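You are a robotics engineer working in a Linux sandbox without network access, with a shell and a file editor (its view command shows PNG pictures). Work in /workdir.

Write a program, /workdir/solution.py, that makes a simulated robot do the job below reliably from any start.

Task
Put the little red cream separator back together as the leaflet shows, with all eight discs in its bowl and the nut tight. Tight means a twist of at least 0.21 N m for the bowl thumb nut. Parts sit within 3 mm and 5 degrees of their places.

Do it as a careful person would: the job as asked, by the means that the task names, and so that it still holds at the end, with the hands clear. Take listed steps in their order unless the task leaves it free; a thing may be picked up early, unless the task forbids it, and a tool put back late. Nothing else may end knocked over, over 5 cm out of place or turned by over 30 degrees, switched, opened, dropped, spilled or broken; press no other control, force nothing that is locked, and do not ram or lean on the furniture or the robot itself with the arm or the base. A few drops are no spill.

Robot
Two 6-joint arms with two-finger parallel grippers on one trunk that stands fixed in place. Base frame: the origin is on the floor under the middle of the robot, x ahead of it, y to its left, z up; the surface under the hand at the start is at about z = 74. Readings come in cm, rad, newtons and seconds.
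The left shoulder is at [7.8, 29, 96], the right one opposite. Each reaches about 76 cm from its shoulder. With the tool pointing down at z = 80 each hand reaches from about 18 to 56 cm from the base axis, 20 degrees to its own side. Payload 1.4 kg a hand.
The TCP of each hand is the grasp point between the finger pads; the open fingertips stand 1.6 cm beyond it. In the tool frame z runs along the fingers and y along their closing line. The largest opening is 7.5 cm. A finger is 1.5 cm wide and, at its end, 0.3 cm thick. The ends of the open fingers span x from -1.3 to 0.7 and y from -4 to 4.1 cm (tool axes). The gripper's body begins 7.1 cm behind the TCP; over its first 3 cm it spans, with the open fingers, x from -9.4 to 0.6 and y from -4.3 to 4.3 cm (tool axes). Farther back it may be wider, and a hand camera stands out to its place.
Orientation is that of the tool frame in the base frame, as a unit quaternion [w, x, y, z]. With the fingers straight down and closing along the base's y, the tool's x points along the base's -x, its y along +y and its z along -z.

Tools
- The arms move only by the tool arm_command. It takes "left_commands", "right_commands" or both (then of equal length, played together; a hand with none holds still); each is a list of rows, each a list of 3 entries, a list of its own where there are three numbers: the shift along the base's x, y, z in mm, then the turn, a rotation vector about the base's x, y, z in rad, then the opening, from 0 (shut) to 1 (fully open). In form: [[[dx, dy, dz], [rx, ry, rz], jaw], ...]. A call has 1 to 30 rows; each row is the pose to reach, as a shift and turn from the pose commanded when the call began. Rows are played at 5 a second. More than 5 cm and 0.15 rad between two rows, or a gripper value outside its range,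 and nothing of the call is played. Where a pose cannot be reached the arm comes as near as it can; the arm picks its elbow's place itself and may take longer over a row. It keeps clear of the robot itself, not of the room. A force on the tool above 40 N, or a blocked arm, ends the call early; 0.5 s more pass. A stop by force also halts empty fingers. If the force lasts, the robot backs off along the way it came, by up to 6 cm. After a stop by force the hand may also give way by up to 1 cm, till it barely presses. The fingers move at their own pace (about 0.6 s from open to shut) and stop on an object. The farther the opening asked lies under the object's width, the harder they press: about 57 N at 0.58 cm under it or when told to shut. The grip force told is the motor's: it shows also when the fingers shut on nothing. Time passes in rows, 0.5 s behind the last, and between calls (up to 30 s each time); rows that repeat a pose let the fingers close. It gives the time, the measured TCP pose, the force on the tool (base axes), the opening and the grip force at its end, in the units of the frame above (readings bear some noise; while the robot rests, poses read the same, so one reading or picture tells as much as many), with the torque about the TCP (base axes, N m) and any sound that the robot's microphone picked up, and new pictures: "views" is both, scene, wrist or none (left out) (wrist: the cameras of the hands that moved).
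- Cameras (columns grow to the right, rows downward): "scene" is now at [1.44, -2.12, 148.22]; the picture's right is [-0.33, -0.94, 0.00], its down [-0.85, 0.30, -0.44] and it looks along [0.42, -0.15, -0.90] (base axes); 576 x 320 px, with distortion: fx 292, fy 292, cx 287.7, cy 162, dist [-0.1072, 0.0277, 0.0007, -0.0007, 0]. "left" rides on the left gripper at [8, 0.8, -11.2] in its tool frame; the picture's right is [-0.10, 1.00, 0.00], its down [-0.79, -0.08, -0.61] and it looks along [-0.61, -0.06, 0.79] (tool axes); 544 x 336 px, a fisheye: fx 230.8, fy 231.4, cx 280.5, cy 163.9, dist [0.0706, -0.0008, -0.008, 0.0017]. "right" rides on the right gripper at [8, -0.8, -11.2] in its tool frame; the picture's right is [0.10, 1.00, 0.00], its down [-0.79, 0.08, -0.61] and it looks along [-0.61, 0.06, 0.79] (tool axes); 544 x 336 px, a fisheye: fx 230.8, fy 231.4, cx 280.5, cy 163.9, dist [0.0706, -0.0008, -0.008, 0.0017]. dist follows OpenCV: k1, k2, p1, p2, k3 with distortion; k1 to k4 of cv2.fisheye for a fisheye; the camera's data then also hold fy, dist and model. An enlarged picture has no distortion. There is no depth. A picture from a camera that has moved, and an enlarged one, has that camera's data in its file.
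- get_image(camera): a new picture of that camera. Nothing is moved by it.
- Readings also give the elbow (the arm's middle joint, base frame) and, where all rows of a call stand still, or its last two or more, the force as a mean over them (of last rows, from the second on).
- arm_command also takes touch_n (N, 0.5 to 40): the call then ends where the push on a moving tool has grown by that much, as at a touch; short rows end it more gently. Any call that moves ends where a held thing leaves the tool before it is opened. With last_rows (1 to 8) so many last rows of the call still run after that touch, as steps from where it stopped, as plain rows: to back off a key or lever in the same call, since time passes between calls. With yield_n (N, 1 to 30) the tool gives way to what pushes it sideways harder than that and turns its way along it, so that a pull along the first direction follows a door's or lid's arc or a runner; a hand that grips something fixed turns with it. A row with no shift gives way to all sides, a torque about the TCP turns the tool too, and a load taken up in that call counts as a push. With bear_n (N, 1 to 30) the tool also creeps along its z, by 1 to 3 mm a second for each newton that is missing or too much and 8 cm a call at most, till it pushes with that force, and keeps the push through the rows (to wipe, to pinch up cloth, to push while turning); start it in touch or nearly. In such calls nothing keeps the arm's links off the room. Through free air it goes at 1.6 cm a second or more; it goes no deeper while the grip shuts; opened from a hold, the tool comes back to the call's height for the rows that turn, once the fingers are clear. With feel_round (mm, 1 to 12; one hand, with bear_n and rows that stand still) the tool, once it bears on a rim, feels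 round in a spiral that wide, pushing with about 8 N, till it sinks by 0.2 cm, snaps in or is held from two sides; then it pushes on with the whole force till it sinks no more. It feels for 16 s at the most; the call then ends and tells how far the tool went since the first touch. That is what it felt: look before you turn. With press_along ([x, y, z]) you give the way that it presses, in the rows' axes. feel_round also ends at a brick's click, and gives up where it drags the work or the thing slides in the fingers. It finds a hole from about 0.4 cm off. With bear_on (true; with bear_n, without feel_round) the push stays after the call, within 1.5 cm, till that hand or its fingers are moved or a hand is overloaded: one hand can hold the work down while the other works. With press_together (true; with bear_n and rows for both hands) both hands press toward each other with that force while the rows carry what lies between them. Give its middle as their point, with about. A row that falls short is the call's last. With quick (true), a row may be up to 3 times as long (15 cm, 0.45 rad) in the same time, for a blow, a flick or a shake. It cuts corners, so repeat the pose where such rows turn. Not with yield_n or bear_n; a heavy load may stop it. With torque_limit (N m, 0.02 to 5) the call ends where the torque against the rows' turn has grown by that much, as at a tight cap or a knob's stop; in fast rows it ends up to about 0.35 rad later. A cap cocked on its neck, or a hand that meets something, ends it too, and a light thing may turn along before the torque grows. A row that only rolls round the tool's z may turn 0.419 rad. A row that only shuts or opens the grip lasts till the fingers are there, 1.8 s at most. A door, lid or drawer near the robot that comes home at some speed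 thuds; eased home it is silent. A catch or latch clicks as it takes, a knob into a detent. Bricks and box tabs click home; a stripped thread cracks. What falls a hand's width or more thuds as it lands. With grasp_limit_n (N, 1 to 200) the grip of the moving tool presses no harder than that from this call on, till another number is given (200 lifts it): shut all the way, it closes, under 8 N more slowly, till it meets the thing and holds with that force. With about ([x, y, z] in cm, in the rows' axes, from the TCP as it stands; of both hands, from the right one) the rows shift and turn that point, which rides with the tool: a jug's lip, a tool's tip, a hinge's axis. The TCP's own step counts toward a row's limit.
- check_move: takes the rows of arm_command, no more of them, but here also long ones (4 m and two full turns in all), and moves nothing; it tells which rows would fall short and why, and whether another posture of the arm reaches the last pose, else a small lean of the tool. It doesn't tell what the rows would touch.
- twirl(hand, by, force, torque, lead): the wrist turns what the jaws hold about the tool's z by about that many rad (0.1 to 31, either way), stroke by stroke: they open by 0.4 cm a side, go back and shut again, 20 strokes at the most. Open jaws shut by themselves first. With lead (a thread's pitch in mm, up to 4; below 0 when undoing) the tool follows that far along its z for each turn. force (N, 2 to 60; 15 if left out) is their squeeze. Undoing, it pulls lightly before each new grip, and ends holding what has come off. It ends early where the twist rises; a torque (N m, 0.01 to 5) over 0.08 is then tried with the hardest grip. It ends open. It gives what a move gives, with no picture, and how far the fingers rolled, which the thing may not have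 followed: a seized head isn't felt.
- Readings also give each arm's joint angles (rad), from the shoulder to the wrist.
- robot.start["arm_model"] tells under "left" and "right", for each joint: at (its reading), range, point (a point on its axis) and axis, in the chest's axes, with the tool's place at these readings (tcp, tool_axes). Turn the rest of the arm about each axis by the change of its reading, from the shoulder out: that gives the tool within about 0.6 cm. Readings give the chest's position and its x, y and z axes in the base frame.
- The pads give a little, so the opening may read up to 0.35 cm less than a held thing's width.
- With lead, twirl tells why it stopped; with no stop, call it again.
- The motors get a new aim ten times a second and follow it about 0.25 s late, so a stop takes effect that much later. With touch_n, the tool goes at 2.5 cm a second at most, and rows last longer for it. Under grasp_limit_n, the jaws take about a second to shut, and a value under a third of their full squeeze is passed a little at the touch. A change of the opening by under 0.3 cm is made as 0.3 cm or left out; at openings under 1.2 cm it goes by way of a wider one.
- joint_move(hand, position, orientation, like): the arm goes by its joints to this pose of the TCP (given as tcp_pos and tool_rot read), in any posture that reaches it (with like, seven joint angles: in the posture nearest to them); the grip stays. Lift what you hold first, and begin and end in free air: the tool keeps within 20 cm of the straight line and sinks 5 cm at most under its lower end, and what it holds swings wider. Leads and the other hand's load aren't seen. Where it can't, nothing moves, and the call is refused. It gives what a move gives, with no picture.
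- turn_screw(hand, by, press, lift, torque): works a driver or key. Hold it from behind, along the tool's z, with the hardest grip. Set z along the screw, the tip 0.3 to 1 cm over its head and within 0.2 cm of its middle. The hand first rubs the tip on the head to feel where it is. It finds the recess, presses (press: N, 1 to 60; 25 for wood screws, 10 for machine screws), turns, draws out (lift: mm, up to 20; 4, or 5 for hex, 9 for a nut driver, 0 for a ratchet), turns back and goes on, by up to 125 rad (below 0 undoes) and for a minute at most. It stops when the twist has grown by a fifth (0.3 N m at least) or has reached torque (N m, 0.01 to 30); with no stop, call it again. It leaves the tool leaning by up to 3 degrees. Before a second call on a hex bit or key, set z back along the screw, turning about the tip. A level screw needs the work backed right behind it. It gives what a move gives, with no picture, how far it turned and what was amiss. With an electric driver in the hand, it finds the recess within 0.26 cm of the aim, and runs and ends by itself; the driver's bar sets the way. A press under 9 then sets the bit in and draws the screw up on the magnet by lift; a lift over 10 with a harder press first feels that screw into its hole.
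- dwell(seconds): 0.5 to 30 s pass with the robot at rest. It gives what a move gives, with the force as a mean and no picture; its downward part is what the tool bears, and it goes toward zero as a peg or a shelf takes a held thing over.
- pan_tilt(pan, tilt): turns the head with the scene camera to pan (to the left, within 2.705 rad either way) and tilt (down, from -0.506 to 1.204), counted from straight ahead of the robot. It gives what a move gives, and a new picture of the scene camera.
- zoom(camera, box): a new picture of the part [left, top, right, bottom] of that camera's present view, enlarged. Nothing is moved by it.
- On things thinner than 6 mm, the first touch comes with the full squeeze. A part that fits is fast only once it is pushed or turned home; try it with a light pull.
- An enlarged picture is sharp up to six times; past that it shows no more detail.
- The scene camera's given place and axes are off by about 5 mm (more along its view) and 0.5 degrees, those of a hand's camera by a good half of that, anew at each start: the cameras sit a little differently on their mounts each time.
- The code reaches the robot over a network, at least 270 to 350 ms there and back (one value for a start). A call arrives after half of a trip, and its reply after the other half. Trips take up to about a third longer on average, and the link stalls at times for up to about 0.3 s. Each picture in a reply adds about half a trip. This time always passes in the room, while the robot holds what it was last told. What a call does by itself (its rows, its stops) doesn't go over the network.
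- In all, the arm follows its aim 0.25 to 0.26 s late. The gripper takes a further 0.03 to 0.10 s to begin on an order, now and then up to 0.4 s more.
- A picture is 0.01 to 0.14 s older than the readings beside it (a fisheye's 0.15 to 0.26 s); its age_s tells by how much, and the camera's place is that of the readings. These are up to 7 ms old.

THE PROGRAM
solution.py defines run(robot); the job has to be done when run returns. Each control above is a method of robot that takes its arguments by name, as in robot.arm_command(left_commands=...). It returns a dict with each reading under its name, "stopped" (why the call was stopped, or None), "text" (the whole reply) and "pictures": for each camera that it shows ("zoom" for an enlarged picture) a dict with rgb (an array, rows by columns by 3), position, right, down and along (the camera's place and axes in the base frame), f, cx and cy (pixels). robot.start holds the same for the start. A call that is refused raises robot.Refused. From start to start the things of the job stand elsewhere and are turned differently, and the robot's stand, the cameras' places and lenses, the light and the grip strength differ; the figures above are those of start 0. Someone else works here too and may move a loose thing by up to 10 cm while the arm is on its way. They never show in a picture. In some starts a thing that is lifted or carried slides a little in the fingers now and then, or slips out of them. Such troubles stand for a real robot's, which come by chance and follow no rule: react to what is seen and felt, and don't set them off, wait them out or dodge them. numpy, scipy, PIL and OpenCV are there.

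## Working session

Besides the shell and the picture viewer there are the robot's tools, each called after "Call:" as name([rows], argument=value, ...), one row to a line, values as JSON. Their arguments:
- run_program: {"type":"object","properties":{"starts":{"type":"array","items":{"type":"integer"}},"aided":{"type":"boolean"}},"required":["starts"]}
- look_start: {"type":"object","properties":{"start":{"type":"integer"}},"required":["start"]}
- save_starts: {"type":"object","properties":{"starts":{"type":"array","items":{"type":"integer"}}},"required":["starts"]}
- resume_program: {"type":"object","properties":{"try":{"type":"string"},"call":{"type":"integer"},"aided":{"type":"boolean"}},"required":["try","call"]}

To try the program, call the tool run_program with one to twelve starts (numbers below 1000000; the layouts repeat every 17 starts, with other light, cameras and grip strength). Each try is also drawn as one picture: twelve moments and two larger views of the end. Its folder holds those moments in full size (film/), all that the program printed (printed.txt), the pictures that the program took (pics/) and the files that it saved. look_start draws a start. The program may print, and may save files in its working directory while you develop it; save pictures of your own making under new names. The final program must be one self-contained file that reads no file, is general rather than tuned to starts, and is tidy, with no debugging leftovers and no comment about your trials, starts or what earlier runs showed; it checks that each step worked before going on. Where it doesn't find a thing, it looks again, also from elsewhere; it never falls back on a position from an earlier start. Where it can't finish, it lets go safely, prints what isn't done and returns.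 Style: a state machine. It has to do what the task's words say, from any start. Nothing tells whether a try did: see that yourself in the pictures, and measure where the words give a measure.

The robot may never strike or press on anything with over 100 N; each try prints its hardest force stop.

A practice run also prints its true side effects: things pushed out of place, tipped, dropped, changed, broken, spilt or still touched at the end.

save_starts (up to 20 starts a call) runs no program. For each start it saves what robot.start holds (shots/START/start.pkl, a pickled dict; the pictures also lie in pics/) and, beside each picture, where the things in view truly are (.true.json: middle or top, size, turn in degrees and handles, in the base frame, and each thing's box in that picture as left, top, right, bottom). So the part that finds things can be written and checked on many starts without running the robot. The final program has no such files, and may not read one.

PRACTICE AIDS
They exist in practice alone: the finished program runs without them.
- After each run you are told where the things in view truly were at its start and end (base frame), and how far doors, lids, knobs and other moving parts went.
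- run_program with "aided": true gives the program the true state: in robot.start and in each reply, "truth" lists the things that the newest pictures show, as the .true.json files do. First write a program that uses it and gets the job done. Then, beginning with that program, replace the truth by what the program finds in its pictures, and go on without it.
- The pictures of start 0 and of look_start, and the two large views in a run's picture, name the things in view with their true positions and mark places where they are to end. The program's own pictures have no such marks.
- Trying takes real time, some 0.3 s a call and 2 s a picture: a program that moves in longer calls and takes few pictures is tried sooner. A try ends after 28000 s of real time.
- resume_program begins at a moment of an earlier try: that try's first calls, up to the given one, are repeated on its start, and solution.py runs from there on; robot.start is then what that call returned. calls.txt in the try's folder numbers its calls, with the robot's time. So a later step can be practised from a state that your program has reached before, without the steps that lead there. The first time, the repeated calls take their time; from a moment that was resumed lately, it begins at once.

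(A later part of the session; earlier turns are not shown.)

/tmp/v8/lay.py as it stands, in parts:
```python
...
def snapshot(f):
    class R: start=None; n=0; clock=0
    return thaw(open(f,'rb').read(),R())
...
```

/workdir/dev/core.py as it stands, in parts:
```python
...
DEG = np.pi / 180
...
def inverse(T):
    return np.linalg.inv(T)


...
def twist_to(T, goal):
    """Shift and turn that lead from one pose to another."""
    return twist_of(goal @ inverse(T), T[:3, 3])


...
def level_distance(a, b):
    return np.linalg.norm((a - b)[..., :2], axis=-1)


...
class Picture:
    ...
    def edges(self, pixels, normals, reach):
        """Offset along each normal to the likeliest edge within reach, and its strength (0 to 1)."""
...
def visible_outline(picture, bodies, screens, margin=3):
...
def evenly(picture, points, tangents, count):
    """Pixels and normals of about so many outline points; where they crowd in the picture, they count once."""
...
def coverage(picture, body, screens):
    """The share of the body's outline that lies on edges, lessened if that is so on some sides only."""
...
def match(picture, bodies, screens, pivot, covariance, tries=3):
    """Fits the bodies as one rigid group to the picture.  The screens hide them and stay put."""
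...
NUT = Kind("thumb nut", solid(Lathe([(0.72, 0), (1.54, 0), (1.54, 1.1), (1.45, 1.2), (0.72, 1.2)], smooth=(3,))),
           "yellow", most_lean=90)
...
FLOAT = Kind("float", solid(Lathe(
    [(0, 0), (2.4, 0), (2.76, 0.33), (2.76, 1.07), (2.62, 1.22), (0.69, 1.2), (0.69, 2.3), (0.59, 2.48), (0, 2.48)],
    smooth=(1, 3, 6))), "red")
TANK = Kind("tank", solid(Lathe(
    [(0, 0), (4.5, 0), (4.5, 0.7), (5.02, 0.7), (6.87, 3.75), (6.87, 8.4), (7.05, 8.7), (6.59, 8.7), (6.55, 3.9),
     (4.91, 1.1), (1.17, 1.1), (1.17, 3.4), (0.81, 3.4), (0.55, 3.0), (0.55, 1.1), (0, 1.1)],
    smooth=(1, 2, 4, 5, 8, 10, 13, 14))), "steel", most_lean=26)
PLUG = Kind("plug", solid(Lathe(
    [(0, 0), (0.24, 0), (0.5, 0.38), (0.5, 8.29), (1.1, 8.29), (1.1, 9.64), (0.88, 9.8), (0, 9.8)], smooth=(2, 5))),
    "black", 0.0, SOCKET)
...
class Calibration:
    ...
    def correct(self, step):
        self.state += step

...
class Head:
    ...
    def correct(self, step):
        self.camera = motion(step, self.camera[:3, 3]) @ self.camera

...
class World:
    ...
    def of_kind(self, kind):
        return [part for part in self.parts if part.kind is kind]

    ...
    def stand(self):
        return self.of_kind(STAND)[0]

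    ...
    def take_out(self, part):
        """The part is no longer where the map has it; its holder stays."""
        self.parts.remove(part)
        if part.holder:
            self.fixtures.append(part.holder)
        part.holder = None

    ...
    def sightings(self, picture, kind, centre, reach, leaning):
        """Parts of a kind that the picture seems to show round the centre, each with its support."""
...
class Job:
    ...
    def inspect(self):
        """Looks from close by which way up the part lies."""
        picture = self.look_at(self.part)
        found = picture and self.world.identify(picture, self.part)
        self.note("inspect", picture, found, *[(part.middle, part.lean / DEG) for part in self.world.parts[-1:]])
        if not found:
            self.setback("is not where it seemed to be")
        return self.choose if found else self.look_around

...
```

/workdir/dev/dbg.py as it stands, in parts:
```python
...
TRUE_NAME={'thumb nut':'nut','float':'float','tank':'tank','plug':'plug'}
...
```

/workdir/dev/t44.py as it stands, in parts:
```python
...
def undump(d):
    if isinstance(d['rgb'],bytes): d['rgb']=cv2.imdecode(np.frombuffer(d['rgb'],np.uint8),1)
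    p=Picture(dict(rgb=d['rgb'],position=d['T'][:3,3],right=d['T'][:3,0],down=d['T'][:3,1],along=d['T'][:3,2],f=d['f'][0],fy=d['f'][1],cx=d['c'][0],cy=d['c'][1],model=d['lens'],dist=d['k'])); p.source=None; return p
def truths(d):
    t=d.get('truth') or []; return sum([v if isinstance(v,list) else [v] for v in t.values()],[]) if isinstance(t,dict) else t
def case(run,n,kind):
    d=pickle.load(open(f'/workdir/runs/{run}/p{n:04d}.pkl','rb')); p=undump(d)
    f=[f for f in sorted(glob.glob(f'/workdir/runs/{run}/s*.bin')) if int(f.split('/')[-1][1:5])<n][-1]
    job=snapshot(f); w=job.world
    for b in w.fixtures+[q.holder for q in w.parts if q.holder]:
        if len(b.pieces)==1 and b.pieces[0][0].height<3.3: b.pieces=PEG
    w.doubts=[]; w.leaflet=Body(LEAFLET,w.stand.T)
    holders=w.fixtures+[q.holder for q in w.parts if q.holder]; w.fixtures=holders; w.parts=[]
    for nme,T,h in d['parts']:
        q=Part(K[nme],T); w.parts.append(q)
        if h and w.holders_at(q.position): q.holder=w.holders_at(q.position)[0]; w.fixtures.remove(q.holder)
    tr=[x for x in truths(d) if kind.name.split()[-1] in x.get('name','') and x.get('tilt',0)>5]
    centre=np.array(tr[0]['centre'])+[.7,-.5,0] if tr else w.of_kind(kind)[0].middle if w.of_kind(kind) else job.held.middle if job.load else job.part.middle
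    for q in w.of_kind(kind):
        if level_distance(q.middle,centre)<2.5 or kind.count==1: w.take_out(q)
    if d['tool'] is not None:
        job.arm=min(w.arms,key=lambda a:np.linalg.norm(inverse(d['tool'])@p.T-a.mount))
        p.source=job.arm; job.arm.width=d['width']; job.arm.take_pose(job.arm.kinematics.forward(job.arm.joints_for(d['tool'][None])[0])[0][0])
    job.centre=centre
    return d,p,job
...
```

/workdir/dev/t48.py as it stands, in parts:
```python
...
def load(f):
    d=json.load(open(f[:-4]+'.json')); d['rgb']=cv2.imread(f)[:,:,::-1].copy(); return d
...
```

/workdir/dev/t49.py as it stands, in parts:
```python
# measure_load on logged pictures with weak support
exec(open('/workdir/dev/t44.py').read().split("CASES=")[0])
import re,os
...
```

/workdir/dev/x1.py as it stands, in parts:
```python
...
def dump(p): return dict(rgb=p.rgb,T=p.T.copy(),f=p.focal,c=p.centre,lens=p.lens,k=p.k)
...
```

```bash
cd /workdir; for s in 64 59 53 55 60; do echo "#### $s"; grep -E "INJECT|setback|\] around|\] inspect|\] near|==|offer|receive|STOP|BLOCK|FAIL|ROUTE|VIRT|elsewhere T|\] closely" runs/031_start$s/log.txt | cut -c1-170; done
```

```text
#### 64
== step 17 bowl base left cost 0.9 tilt 25 at [54.34  7.65 74.91] lean 0
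INJECT drop row 5/17 path [-0.56 -1.55  8.19] at [51.02  1.29 88.41] width 0.0
  [23 64s] setback keeps slipping out of the fingers
  [27 73s] around True [47.75 12.68 76.8 ] 108.17 TRUE [47.5, 12.8, 77.0] t108
  [29 107s] inspect True [47.74 12.89 77.  ] 107.96 TRUE [47.5, 12.8, 77.0] t108
== step 17 bowl base left cost 3.7 GIVE tilt 100 at [51.82 10.67 78.51] lean 108
  [43 178s] offer [40. 14. 89.] [-0.09 -0.49 -0.87] 0.25 10.00
  [47 195s] receive fit(0.56/337 [-0.51 -0.49  0.26] [ 0.3 -0.3 -0.4]) T[-0.3   0.1  -0.03] t76 y-16.0
  [50 200s] receive fit(0.51/339 [ 0.09 -0.09 -0.01] [-0.1 -0.3 -0. ]) T[-0.31  0.1  -0.03] t76 y-16.0
== step 18 dividing disc left cost 0.9 tilt 25 at [46.96 16.25 76.1 ] lean 0
INJECT drop row 8/27 path [ 1.58 -6.   17.18] at [48.42  4.78 98.38] width 0.0
  [78 278s] setback keeps slipping out of the fingers
  [82 288s] around True [51.   10.21 76.54] 179.73 TRUE [51.1, 10.4, 76.0] t180
  [84 313s] inspect True [51.24 10.32 76.17] 179.65 TRUE [51.1, 10.4, 76.0] t180
== step 18 dividing disc left cost 0.6 GIVE tilt 170 at [51.24 10.31 77.27] lean 180
  [91 351s] offer [40. -7. 96.] [ 0.5  -0.87 -0.  ] 1.44 30.00
  [95 367s] receive fit(0.51/150 [-0.26 -0.5   0.64] [ 0.5 -0.2  0.1]) T[-0.16  0.15  0.02] t94 y-156.0
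  [98 373s] receive fit(0.54/149 [ 0.    0.01 -0.  ] [-0.1 -0.   0. ]) T[-0.16  0.15  0.02] t94 y-156.0
#### 59
== step 16 plug right cost 0.0 tilt 35 at [ 50.19 -37.37  74.9 ] lean 0
INJECT drop row 4/16 path [-0.66  3.77  8.  ] at [ 47.48 -26.89  88.11] width 0.0
  [22 63s] setback keeps slipping out of the fingers
  [26 72s] around True [ 50.17 -37.42  79.8 ] 0.01 TRUE 
  [28 77s] inspect True [ 50.3  -37.28  79.8 ] 0.10 TRUE 
== step 16 plug right cost 0.0 tilt 35 at [ 50.3  -37.27  74.9 ] lean 0
VIRTUAL done
== step 17 float right cost 0.0 tilt 20 at [ 49.91 -27.88  74.9 ] lean 0
INJECT drop row 4/14 path [-1.46  2.85  8.71] at [ 44.44 -19.77  87.86] width 0.0
  [48 157s] setback keeps slipping out of the fingers
  [52 165s] around True [ 49.39 -27.89  76.14] 0.02 TRUE 
  [54 172s] inspect True [ 50.07 -27.61  75.34] 105.32 TRUE 
== step 17 float right cost 2.7 GIVE tilt 130 at [ 48.97 -28.06  75.66] lean 105
   BLOCKED Blocked() settle lead [-0.44 -0.04 -2.22] [-0.6  0.9  0.2]
  [68 238s] setback can't be reached
== step 17 float right cost 3.9 GIVE tilt 110 at [ 48.87 -28.09  75.66] lean 105
  [76 260s] setback can't be gripped
  [82 270s] inspect True [ 49.25 -27.86  74.97] 172.47 TRUE 
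== step 17 float right cost 0.8 GIVE tilt 180 at [ 49.21 -28.02  76.2 ] lean 172
  [86 300s] setback can't be gripped
  [90 306s] inspect True [ 49.73 -27.59  75.14] 132.33 TRUE 
== step 17 float right cost 1.8 GIVE tilt 150 at [ 48.97 -28.1   75.98] lean 132
  [95 345s] setback can't be gripped
  [99 352s] inspect True [ 49.41 -27.89  75.06] 177.18 TRUE 
== step 17 float right cost 0.6 GIVE tilt 170 at [ 49.46 -27.92  76.3 ] lean 177
  [108 384s] offer [33.  7. 96.] [ 0.5   0.87 -0.  ] 0.45 30.00
  [111 397s] receive fit(0.34/130 [ 0.15 -0.31  0.17] [-3.6  2.   2.4])
  [114 406s] setback can't be passed from hand to hand
  [123 432s] inspect True [ 27.77 -12.82  75.05] 176.97 TRUE 
== step 17 float left cost 1.0 GIVE tilt 160 at [ 27.71 -12.82  76.29] lean 177
   BLOCKED Blocked() settle lead [ 0.15  0.04 -2.  ] [ 0.1 -0.3 -0.1]
  [130 472s] setback can't be reached
== step 17 float right cost 1.0 GIVE tilt 170 at [ 27.6  -12.89  76.25] lean 178
  [142 505s] offer [33.  7. 96.] [ 0.5   0.87 -0.  ] 0.45 30.00
  [145 518s] receive fit(0.32/133 [-0.02 -0.09  0.34] [ 1.2 -1.   0.7])
  [148 527s] setback can't be passed from hand to hand
  [156 553s] inspect True [ 28.56 -10.88  75.05] 177.40 TRUE 
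== step 17 float right cost 1.0 GIVE tilt 180 at [ 28.5  -10.89  76.29] lean 177
  [165 599s] offer [33.  7. 96.] [ 0.5   0.87 -0.  ] 0.45 30.00
  [168 612s] receive fit(0.35/136 [ 0.07 -0.18  0.24] [ 0.6 -0.5  0.7])
  [171 622s] setback can't be passed from hand to hand
  [180 648s] inspect True [ 28.33 -11.01  75.08] 178.12 TRUE 
== step 17 float right cost 1.2 GIVE tilt 180 at [ 28.37 -10.99  76.32] lean 178
  [187 680s] offer [33.  7. 96.] [ 0.5   0.87 -0.  ] 0.45 30.00
  [190 693s] receive fit(0.33/134 [ 0.35 -0.35  0.34] [-2.3  1.4 -1.6])
  [193 703s] setback can't be passed from hand to hand
#### 53
== step 16 bowl base right cost 1.5 tilt 30 at [54.09  2.69 74.98] lean 0
== step 17 bowl ring left cost 3.8 tilt 30 at [54.48 11.15 75.9 ] lean 0
INJECT drop row 6/21 path [-0.1  -0.82 14.1 ] at [52.81  6.95 93.86] width 0.0
  [47 142s] setback keeps slipping out of the fingers
  [51 151s] around True [54.33 11.13 76.08] 0.01 TRUE [53.9, 10.9, 76.1] t0
  [53 158s] inspect True [54.31 11.27 76.2 ] 0.14 TRUE [53.9, 10.9, 76.1] t0
== step 17 bowl ring left cost 2.4 tilt 30 at [54.31 11.27 76.02] lean 0
   [63] STOP stopped in row 6 (left hand): the held thing left the tool; the commanded pose is now the measured one
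  [63 210s] setback keeps slipping out of the fingers
  [67 220s] around True [53.64 11.59 76.08] 0.02 TRUE [53.2, 11.4, 76.1] t0
  [69 226s] inspect True [53.61 11.67 76.08] 0.01 TRUE [53.2, 11.4, 76.1] t0
== step 17 bowl ring left cost 4.7 tilt 30 at [53.61 11.67 75.9 ] lean 0
  [89 307s] inspect True [59.9  22.01 77.53] 15.70 TRUE [59.5, 21.6, 77.7] t16
== step 18 bowl hood left cost 2.4 tilt 35 at [59.09 21.99 74.64] lean 16
INJECT drop row 6/21 path [-1.83 -5.09 10.91] at [56.26  9.93 92.47] width 0.0
  [99 364s] setback keeps slipping out of the fingers
  [103 374s] around True [59.41 21.08 77.86] 21.33 TRUE [59.0, 20.9, 77.8] t21
  [105 402s] inspect True [59.37 21.24 77.79] 21.43 TRUE [59.0, 20.9, 77.8] t21
== step 18 bowl hood left cost 3.5 tilt 40 at [58.27 21.23 75.  ] lean 21
#### 55
== step 16 dividing disc left cost 0.9 tilt 25 at [45.9  11.54 76.1 ] lean 0
INJECT drop row 6/19 path [ 1.84 -8.46  8.56] at [47.57 -2.28 89.46] width 0.0
  [21 63s] setback keeps slipping out of the fingers
  [25 72s] around True [47.36  7.89 76.02] 0.35 TRUE [48.6, 7.9, 76.0] t0
  [27 97s] inspect True [47.27  7.88 75.97] 0.38 TRUE [48.6, 7.9, 76.0] t0
== step 16 dividing disc left cost 4.8 RELAY tilt 25 at [47.27  7.88 74.87] lean 0
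== step 16 dividing disc right cost 3.1 tilt 0 at [ 33.94 -14.24  74.87] lean 1
VIRTUAL done
== step 17 thumb nut left cost 3.3 tilt 25 at [45.7  22.67 74.9 ] lean 0
INJECT drop row 4/21 path [ 1.13 -2.04  8.86] at [48.73 15.59 88.91] width 0.0
  [72 251s] setback keeps slipping out of the fingers
  [76 259s] around True [45.71 22.51 75.5 ] 0.02 TRUE 
  [78 265s] inspect True [45.75 22.51 75.5 ] 0.03 TRUE 
== step 17 thumb nut left cost 3.3 tilt 25 at [45.75 22.51 74.9 ] lean 0
VIRTUAL done
== step 18 bowl base left cost 1.9 tilt 30 at [53.48  3.04 74.92] lean 0
INJECT drop row 3/16 path [-0.23 -0.74  6.43] at [51.42 -1.27 88.87] width 0.0
  [101 332s] setback keeps slipping out of the fingers
  [105 342s] around False [ 33.6  -14.1   75.62] 4.90 TRUE [46.8, 6.8, 77.0] t108
  [107 367s] near False [ 33.6  -14.1   75.62] 4.90 TRUE [46.8, 6.8, 77.0] t108
  [120 623s] closely bowl base TRUE [46.8, 6.8, 77.0] t108
  [122 658s] inspect False [ 33.6  -14.1   75.62] 4.90 TRUE [46.8, 6.8, 77.0] t108
  [122 658s] setback is not where it seemed to be
  [124 693s] around False [ 33.6  -14.1   75.62] 4.90 TRUE [46.8, 6.8, 77.0] t108
  [126 724s] near False [ 33.6  -14.1   75.62] 4.90 TRUE [46.8, 6.8, 77.0] t108
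#### 60
== step 15 bowl hood left cost 3.2 tilt 35 at [50.3  15.95 74.9 ] lean 0
INJECT drop row 5/21 path [ 1.55 -7.45  8.45] at [51.89  1.85 89.44] width 0.0
  [21 78s] setback keeps slipping out of the fingers
  [25 88s] around True [50.38 14.79 77.9 ] 0.02 TRUE [49.9, 14.3, 77.9] t0
  [27 94s] inspect True [49.99 15.05 77.  ] 0.90 TRUE [49.9, 14.3, 77.9] t0
== step 15 bowl hood left cost 3.0 tilt 35 at [49.94 15.07 74.  ] lean 1
VIRTUAL done
== step 16 plug right cost 0.0 tilt 35 at [ 51.52 -42.05  74.9 ] lean 0
INJECT drop row 3/16 path [-0.06  1.66  6.79] at [ 50.23 -34.89  88.1 ] width 0.0
  [58 207s] setback keeps slipping out of the fingers
  [62 216s] around True [ 51.52 -42.16  79.8 ] 0.03 TRUE 
  [64 221s] inspect True [ 51.77 -41.85  79.68] 3.58 TRUE 
== step 16 plug right cost 0.1 tilt 35 at [ 52.02 -41.68  74.79] lean 4
VIRTUAL done
== step 17 float chamber right cost 0.0 tilt 10 at [ 28.58 -65.48  74.89] lean 9
INJECT drop row 6/23 path [6.47 7.53 9.67] at [ 40.27 -52.53  88.31] width 0.03
  [84 303s] setback keeps slipping out of the fingers
  [88 311s] around True [ 31.4  -62.91  77.05] 0.02 TRUE [30.9, -63.4, 77.0] t0
== step 17 float chamber right cost 0.0 tilt 10 at [ 31.4  -62.91  74.9 ] lean 0
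VIRTUAL done
== step 18 tank right cost 0.0 tilt 35 at [ 44.58 -59.83  74.91] lean 0
INJECT drop row 6/21 path [1.66 9.92 9.53] at [ 48.68 -43.1   88.95] width 0.0
  [109 364s] setback keeps slipping out of the fingers
  [113 373s] around True [ 44.94 -54.86  79.26] 0.07 TRUE 
== step 18 tank right cost 0.0 tilt 35 at [ 44.94 -54.86  74.91] lean 0
VIRTUAL done
```

```bash
cd /workdir; sed -n '/INJECT flip/,$p' runs/031_start54/log.txt | cut -c1-200 | head -60
```

```text
INJECT flip
== step 18 thumb nut left cost 0.1 GIVE tilt 180 at [40.12 13.78 76.1 ] lean 180
  [77 239s] approach fit(0.58/96 [-0.11  0.08 -0.02] [ 0.1  0.1 -0. ])
  [79 243s] descend [-0.03  0.05  0.02] [-0.1 -0.2  0. ] F[ 0. -0.  1.] g0
  [80 244s] at grip [-0.03  0.03 -0.07] [0.1 0.2 0.1]
  [81 246s] closed 2.96 F[-0.  1.  3.] g22
  [82 248s] lifted 2.96 F[-5.  3. -1.] g22
-> hand_over
  [83 248s] measure fit(0.62/72 [-0.04  0.04  0.06] [-0.7 -1.1 -0. ]) [-0.06  0.05  0.06] [-0.7 -1.1 -0. ]
  [83 248s] offer [ 26. -14.  96.] [ 0.17 -0.98 -0.  ] 4.01 30.00
  [86 262s] receive fit(0.69/66 [-0.07 -0.06  0.36] [ 1.7  0.2 -2.1])
  [89 268s] receive fit(0.61/63 [-0.06 -0.03 -0.02] [ 0.   0.  -0.2])
  [91 275s] at grip [-0.05  0.03 -0.06] [-0.1  0.1 -0. ]
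  [92 277s] closed 2.94 F[-1.  3.  3.] g22
  [97 294s] tower fit(0.70/206 [-0.06 -0.03 -0.04] [-0.2  0.2 -0. ]) fit(0.67/126 [-0.01 -0.01 -0.01] [ 0.  0. -0.]) fit(0.77/195 [-0.02  0.    0.02] [ 0.2 -0.2 -0. ])
  [97 294s] measure fit(0.62/53 [0.05 0.01 0.06] [ 0.  -0.5 -0. ]) [0.06 0.01 0.06] [ 0.  -0.5 -0. ]
  [97 294s] room [1.14 1.8 ] [0.97 0.93]
  [99 296s] tower fit(0.69/232 [ 0.02  0.03 -0.02] [-0.1  0.1  0. ]) fit(0.69/100 [-0.    0.   -0.01] [ 0.1 -0.1  0. ]) fit(0.76/189 [-0.    0.01 -0.  ] [ 0.1 -0.1  0. ])
  [99 296s] measure fit(0.64/53 [ 0.    0.   -0.01] [-0.1  0.1 -0. ]) [ 0.   -0.   -0.01] [-0.1  0.1 -0. ]
  [99 296s] room [1.14 1.8 ] [0.97 0.93]
  [101 302s] aim 0.17 0.67 [ 0.02 -0.01  0.04] [0.1 0.1 0. ]
  [102 304s] descend -0.20 [-0.05 -0.01 -0.1 ] [ 0.1 -0.1  0. ] F[-0.  1.  1.] g24
  [105 307s] tower fit(0.72/172 [ 0.01 -0.02  0.01] [-0.1  0.1 -0. ]) fit(0.82/76 [ 0.01 -0.   -0.  ] [ 0.1 -0.1 -0. ]) fit(0.78/178 [-0.01 -0.01  0.01] [-0.  0. -0.])
  [105 307s] verify 0.72 0.00 [-0.08  0.01 -0.82] [ 0.8 -1.   0. ]
  [107 310s] tower fit(0.76/114 [ 0.03  0.05 -0.03] [-0.1  0.   0. ]) fit(0.82/62 [0.   0.01 0.  ] [0.1 0.  0. ]) fit(0.82/173 [-0.    0.    0.01] [-0.  0.  0.])
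  [107 310s] verify 0.73 0.00 [-0.08  0.02 -0.82] [ 0.6 -0.8 -0. ]
  [107 310s] setback does not sit right
== step 18 thumb nut right cost 0.1 tilt 5 at [ 40.04 -18.01  90.21] lean 1
  [109 314s] approach fit(0.63/87 [ 0.   -0.07 -0.02] [ 0.   0.2 -0. ])
  [111 319s] descend [ 0.   -0.03 -0.09] [-0.2  0.2 -0. ] F[-2. -0. -0.] g0
  [111 319s] at grip [ 0.   -0.03 -0.09] [-0.2  0.2 -0. ]
  [112 320s] closed 2.94 F[ 2. -0.  1.] g23
  [113 322s] lifted 2.94 F[-6. -2. -3.] g23
  [115 325s] tower fit(0.74/331 [ 0.03  0.05 -0.08] [ 0.1  0.  -0.1]) fit(0.72/94 [ 0.   -0.01  0.02] [ 0.   0.1 -0. ]) fit(0.84/181 [ 0.   -0.02  0.  ] [-0.   0.1 -0. ])
  [115 325s] measure fit(0.64/75 [ 0.07  0.03 -0.08] [ 0.4 -0.6  0. ]) [ 0.08  0.04 -0.08] [ 0.4 -0.6  0. ]
  [115 325s] room [1.65 2.51] [0.34 0.3 ]
  [117 328s] tower fit(0.74/328 [ 0.03  0.01 -0.06] [-0.   0.  -0.1]) fit(0.78/72 [-0.   -0.01  0.  ] [-0.1 -0.1  0. ]) fit(0.81/177 [ 0.01 -0.02  0.  ] [-0.   0.1  0. ])
  [117 328s] measure fit(0.67/75 [ 0.03  0.01 -0.05] [ 0.1 -0.2 -0. ]) [ 0.04  0.01 -0.05] [ 0.1 -0.2 -0. ]
  [117 328s] room [1.68 2.56] [0.34 0.29]
  [117 328s] aim 0.06 0.31 [-0.05 -0.03  0.05] [-0.2  0.2 -0. ]
  [118 330s] descend -0.20 [ 0.06 -0.01  0.05] [0. 0. 0.] F[-1.  0.  0.] g23
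  [121 334s] tower fit(0.74/330 [ 0.01  0.05 -0.07] [-0.  0. -0.]) fit(0.76/90 [-0.01  0.    0.02] [-0.  0. -0.]) fit(0.81/166 [-0.   -0.01  0.01] [-0.1  0.  -0. ])
  [121 334s] verify 0.63 0.00 [-0.16 -0.1  -0.6 ] [-0.2  0.5  0. ]
  [123 337s] tower fit(0.75/332 [ 0.01  0.02 -0.09] [-0.  0. -0.]) fit(0.74/90 [-0.   -0.    0.02] [-0.  0. -0.]) fit(0.81/167 [-0.   -0.01  0.02] [-0.1  0.  -0. ])
  [123 337s] verify 0.65 0.00 [-0.15 -0.09 -0.54] [-0.   0.2  0. ]
  [123 337s] setback does not sit right
== step 18 thumb nut right cost 0.2 tilt 5 at [ 39.97 -18.13  90.5 ] lean 0
  [125 340s] approach fit(0.62/87 [ 0.03 -0.02 -0.11] [-0.1  0.4 -0. ])
  [127 344s] descend [0.04 0.04 0.17] [-0.  -0.5  0.1] F[5. 1. 1.] g0
  [127 344s] at grip [0.04 0.04 0.17] [-0.  -0.5  0.1]
  [128 346s] closed 2.79 F[0. 0. 1.] g22
  [129 348s] lifted 2.79 F[-1.  0. -0.] g22
  [131 351s] tower fit(0.74/331 [ 0.03  0.04 -0.  ] [ 0.   0.  -0.1]) fit(0.74/78 [ 0.01 -0.01  0.01] [ 0.  0. -0.]) fit(0.82/176 [ 0.   -0.02  0.02] [-0.1  0.1 -0. ])
  [131 351s] measure fit(0.66/73 [ 0.07  0.02 -0.14] [ 0.3 -0.7 -0. ]) [ 0.09  0.03 -0.14] [ 0.3 -0.7 -0. ]
  [131 351s] room [1.66 2.56] [0.34 0.29]
  [133 353s] tower fit(0.74/331 [ 0.03  0.03 -0.03] [-0.  -0.  -0.1]) fit(0.79/70 [ 0.01 -0.    0.  ] [ 0.  -0.1 -0. ]) fit(0.83/174 [ 0.01 -0.02  0.  ] [-0.1  0.1 -0. ])
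  [133 353s] measure fit(0.68/73 [ 0.03  0.02 -0.06] [ 0.1 -0.3  0. ]) [ 0.04  0.02 -0.06] [ 0.1 -0.3  0. ]
  [133 353s] room [1.7  2.63] [0.33 0.29]
  [133 353s] aim 0.06 0.65 [ 0.03 -0.05 -0.  ] [-0.3  0.6  0. ]
  [134 355s] descend -0.20 [ 0.05 -0.01  0.13] [ 0.  -0.4 -0. ] F[5. 2. 1.] g22
```

```bash
cd /workdir
cd dev; cat show.py; python3 show.py 031_start59:52,54,82,111 031_start55:105,107
```

```text
import sys,pickle
from draw import *
K={k.name:k for k in KINDS}
def bodies(d):
    B=[Body(K[n].pieces,T) for n,T,h in d['parts']]
    if d['held']: B.append(Body(K[d['held'][0]].pieces,d['held'][1]))
    return B
def one(f,raw=False,k=1,gamma=.8):
    d=pickle.load(open(f,'rb')); p=undump(d); B=bodies(d)
    sc=[gripper_body(d['tool'],d['width'])] if d['tool'] is not None else []
    im=overlay(p,[] if raw else B,sc,k=k,gamma=gamma)
    cv2.putText(im,f.split('/')[-2][-9:]+' '+f.split('/')[-1][1:5]+' '+d['what'],(4,14),0,.5,(255,255,0),1); return im
if __name__=='__main__':
    a=sys.argv[1:]; raw='-r' in a; k=2 if '-2' in a else 1; a=[x for x in a if x[0]!='-']
    ims=[]
    for x in a:
        r,ns=x.split(':'); import glob; D=glob.glob(f'/workdir/runs/{r}')[0]
        ims+=[one(f'{D}/p{int(n):04d}.pkl',raw,k) for n in ns.split(',')]
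    save(ims,cols=min(len(ims),3 if len(ims)!=4 else 2))
```

View /workdir/dev/out/a.png

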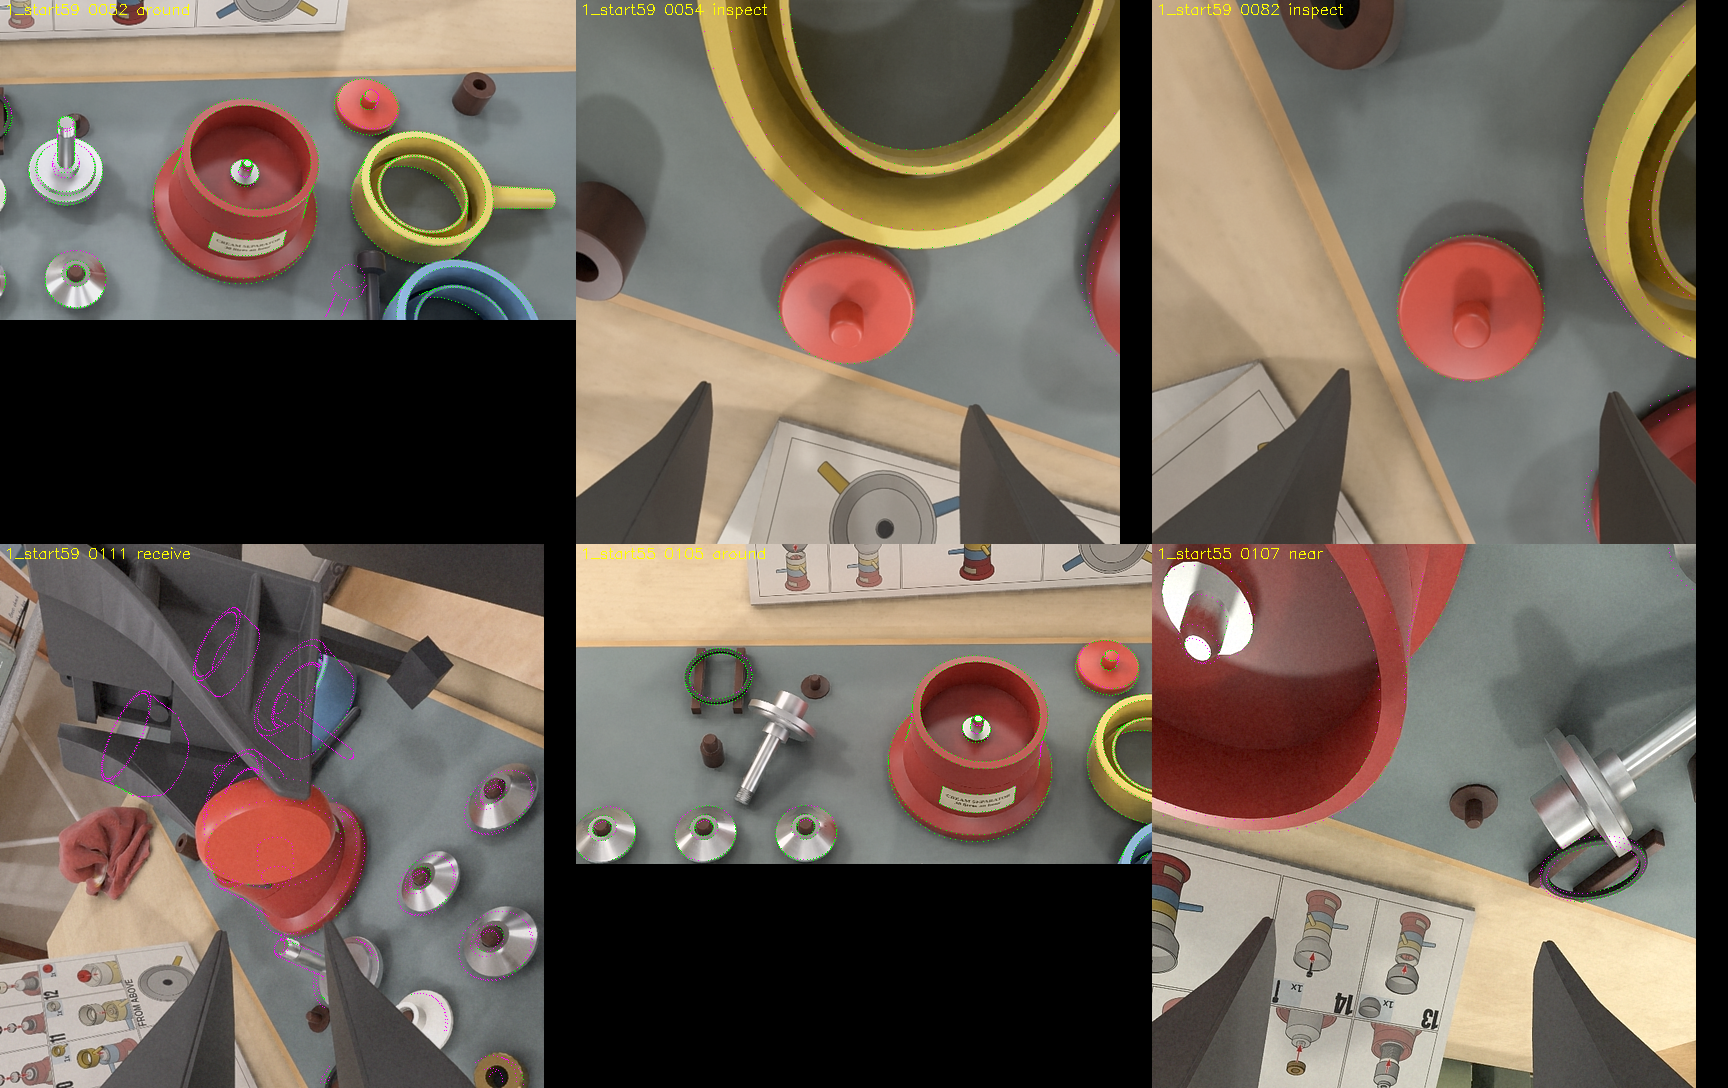

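```bash
cd /workdir; cat > dev/t51.py <<'EOF'
# candidates of the any-pose search on logged pictures, with features
exec(open('/workdir/dev/t44.py').read().split("CASES=")[0])
import re,os
def cases():
    C=[]
    for f in sorted(glob.glob('/workdir/runs/03[01]_*/log.txt')):
        for l in open(f):
            m=re.match(r'\s+\[(\d+) \d+s\] (around|inspect|near) ',l)
            if m: C.append((f.split('/')[-2],int(m[1]),m[2]))
    skip=[('030_start54',n) for n in(61,91,97)]+[('031_start59',n) for n in(156,180)]
    return [c for c in C if c[:2] not in skip]
def setup(c):
    run,n,what=c; d=pickle.load(open(f'/workdir/runs/{run}/p{n:04d}.pkl','rb')); p=undump(d)
    f=[f for f in sorted(glob.glob(f'/workdir/runs/{run}/s*.bin')) if int(f.split('/')[-1][1:5])<n and ('inspect' if what=='inspect' else 'look_around') in f][-1]
    job=snapshot(f); w=job.world; part=job.part; kind=part.kind
    centre=part.middle if what=='inspect' or part.sure or job.lost_at is None else job.lost_at
    if part in w.parts: w.take_out(part)
    for q in w.parts:
        o=[T for nm,T,h in d['parts'] if nm==q.kind.name and np.linalg.norm(T[:3,3]-q.position)<1.6]
        if o: q.correct(twist_to(q.T,o[0]))
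    if d['tool'] is not None:
        a=min(w.arms,key=lambda a:np.linalg.norm(inverse(d['tool'])@p.T-a.mount)); p.source=a; a.width=d['width']; a.calibration.true_poses=lambda q,dr:d['tool'][None]
    name=TRUE_NAME.get(kind.name,kind.name)
    tr=[t for t in truths(d) if name in t.get('name','') and 'chamber' not in t['name'] or t.get('name')==kind.name]
    tr=[t for t in tr if not any(np.linalg.norm(q.middle-t['centre'])<1.8 for q in w.of_kind(kind)) and level_distance(np.array(t['centre']),w.stand.position)>3]
    t=min(tr,key=lambda t:level_distance(np.array(t['centre']),centre),default=None)
    truth=(np.array(t['centre']),t['tilt']) if t else (None,0) if kind in(FLOAT,PLUG,NUT,TANK) else None
    return job,p,kind,centre,{'inspect':(2.4,2.4),'around':(14,14),'near':(8,8)}[what],truth
def right(part,truth):
    return truth is not None and (truth[0] is None or np.linalg.norm(part.middle-truth[0])<2.0) and abs(part.lean/DEG-truth[1])<12
def one(c):
    job,p,kind,centre,reach,truth=setup(c); w=job.world; t=time.process_time(); out=[]
    for leaning in(False,True):
        for s,part,_,_ in w.sightings(p,kind,centre,reach,leaning):
            screens=w.screens(p,[part])+[w.leaflet]+[part.holder]*bool(part.holder)
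            px,nr=evenly(p,*visible_outline(p,[part],screens),400); o,st=p.edges(px,nr,2); ag=st*np.exp(-.5*(o/.9)**2)
            out.append(dict(s=s,leaning=leaning,T=part.T,lean=part.lean/DEG,mid=part.middle,ok=right(part,truth),px=px,ag=ag,cov=coverage(p,part,screens)))
    return c,kind.name,truth,out,time.process_time()-t
if __name__=='__main__':
    import multiprocessing as mp
    R=[]
    for r in mp.Pool(2).imap(one,cases()):
        R.append(r); c,k,truth,out,t=r; pickle.dump(R,open('/tmp/t51.pkl','wb'))
        b=lambda L:max(L,key=lambda o:o['s'],default=None); F=lambda o:'-' if not o else '%.2f %s n%d l%.0f'%(o['s'],'L' if o['leaning'] else 'U',len(o['ag']),o['lean'])
        print(c[0][2:],c[1],c[2],k[-6:],truth and truth[1],'| ok',F(b([o for o in out if o['ok']])),'| bad',F(b([o for o in out if not o['ok']])),'%.0fs'%t,flush=True)
EOF
cd dev; OMP_NUM_THREADS=1 timeout 575 python3 t51.py
```

```text
0_start51 48 around e disc 0 | ok 0.74 U n107 l0 | bad 0.59 L n114 l126 20s
0_start51 55 inspect e disc 0 | ok 0.73 U n107 l0 | bad 0.56 L n84 l136 26s
0_start51 82 around e disc 0 | ok 0.70 U n110 l0 | bad 0.55 L n123 l133 21s
0_start51 85 inspect e disc 0 | ok 0.69 U n113 l0 | bad 0.55 L n85 l132 25s
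0_start51 115 around e disc 0 | ok 0.66 L n115 l0 | bad 0.63 L n121 l126 19s
0_start51 117 inspect e disc 0 | ok 0.59 L n127 l0 | bad - 24s
0_start51 124 around e disc 0 | ok 0.66 L n117 l1 | bad 0.62 L n125 l134 20s
0_start51 126 inspect e disc 0 | ok 0.61 L n124 l0 | bad - 20s
0_start52 46 around e disc 180 | ok 0.64 L n117 l179 | bad 0.55 L n121 l66 17s
0_start52 48 inspect e disc 180 | ok 0.63 L n127 l178 | bad 0.49 L n130 l0 17s
0_start52 101 around e disc 180 | ok 0.72 L n123 l177 | bad 0.60 L n116 l51 15s
0_start52 103 inspect e disc 180 | ok 0.65 L n122 l178 | bad 0.47 L n131 l46 19s
0_start52 146 around e disc 0 | ok 0.74 U n115 l0 | bad 0.56 L n90 l179 18s
0_start52 148 inspect e disc 0 | ok 0.68 U n107 l0 | bad 0.50 L n77 l133 19s
0_start54 37 inspect l hood 18 | ok 0.77 L n155 l19 | bad - 42s
0_start54 59 around l hood None | ok - | bad - 18s
0_start54 89 inspect l hood None | ok - | bad - 4s
0_start54 93 near l hood None | ok - | bad - 27s
0_start54 99 around l hood None | ok - | bad - 19s
0_start54 101 near l hood None | ok - | bad - 23s
0_start65 45 around e disc 56 | ok 0.54 L n121 l56 | bad 0.44 L n112 l135 22s
0_start65 48 inspect e disc 56 | ok 0.61 L n133 l56 | bad - 17s
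0_start65 83 around e disc 180 | ok 0.64 L n120 l177 | bad 0.55 L n124 l58 20s
0_start65 85 inspect e disc 180 | ok 0.64 L n128 l176 | bad 0.46 L n134 l50 23s
0_start65 137 around e disc 39 | ok 0.77 L n116 l40 | bad 0.67 L n114 l143 19s
0_start65 139 inspect e disc 39 | ok 0.68 L n124 l39 | bad 0.42 L n117 l158 20s
1_start53 51 around l ring 0 | ok 0.73 U n177 l0 | bad 0.63 L n152 l74 6s
1_start53 53 inspect l ring 0 | ok 0.69 L n181 l0 | bad - 35s
1_start53 67 around l ring 0 | ok 0.73 U n178 l0 | bad 0.53 L n175 l74 8s
1_start53 69 inspect l ring 0 | ok 0.71 U n181 l0 | bad - 31s
1_start53 89 inspect l hood 16 | ok 0.77 L n153 l16 | bad - 41s
1_start53 103 around l hood 21 | ok 0.70 L n161 l21 | bad - 19s
1_start53 105 inspect l hood 21 | ok 0.63 L n151 l21 | bad - 35s
1_start54 57 inspect l hood 18 | ok 0.81 L n155 l18 | bad - 43s
1_start55 25 around g disc 0 | ok 0.80 L n129 l0 | bad 0.70 L n133 l1 14s
1_start55 27 inspect g disc 0 | ok 0.76 L n149 l0 | bad - 20s
1_start55 76 around mb nut 0 | ok 0.77 L n84 l1 | bad 0.46 L n80 l70 3s
1_start55 78 inspect mb nut 0 | ok 0.64 U n89 l0 | bad - 7s
1_start55 105 around l base 108 | ok - | bad - 21s
1_start55 107 near l base 108 | ok - | bad - 52s
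1_start55 122 inspect l base 108 | ok - | bad - 38s
1_start55 124 around l base 108 | ok - | bad - 21s
1_start55 126 near l base 108 | ok - | bad - 58s
1_start59 26 around plug 0 | ok 0.75 L n62 l12 | bad 0.78 L n62 l12 19s
1_start59 28 inspect plug 0 | ok 0.79 L n77 l0 | bad - 24s
1_start59 52 around float 0 | ok 0.63 L n130 l2 | bad 0.87 L n67 l172 7s
1_start59 54 inspect float 0 | ok 0.64 U n133 l0 | bad 0.72 L n66 l172 18s
1_start59 82 inspect float 0 | ok 0.55 L n128 l2 | bad 0.78 L n68 l172 23s
1_start59 90 inspect float 0 | ok 0.65 L n128 l2 | bad 0.81 L n67 l132 21s
```

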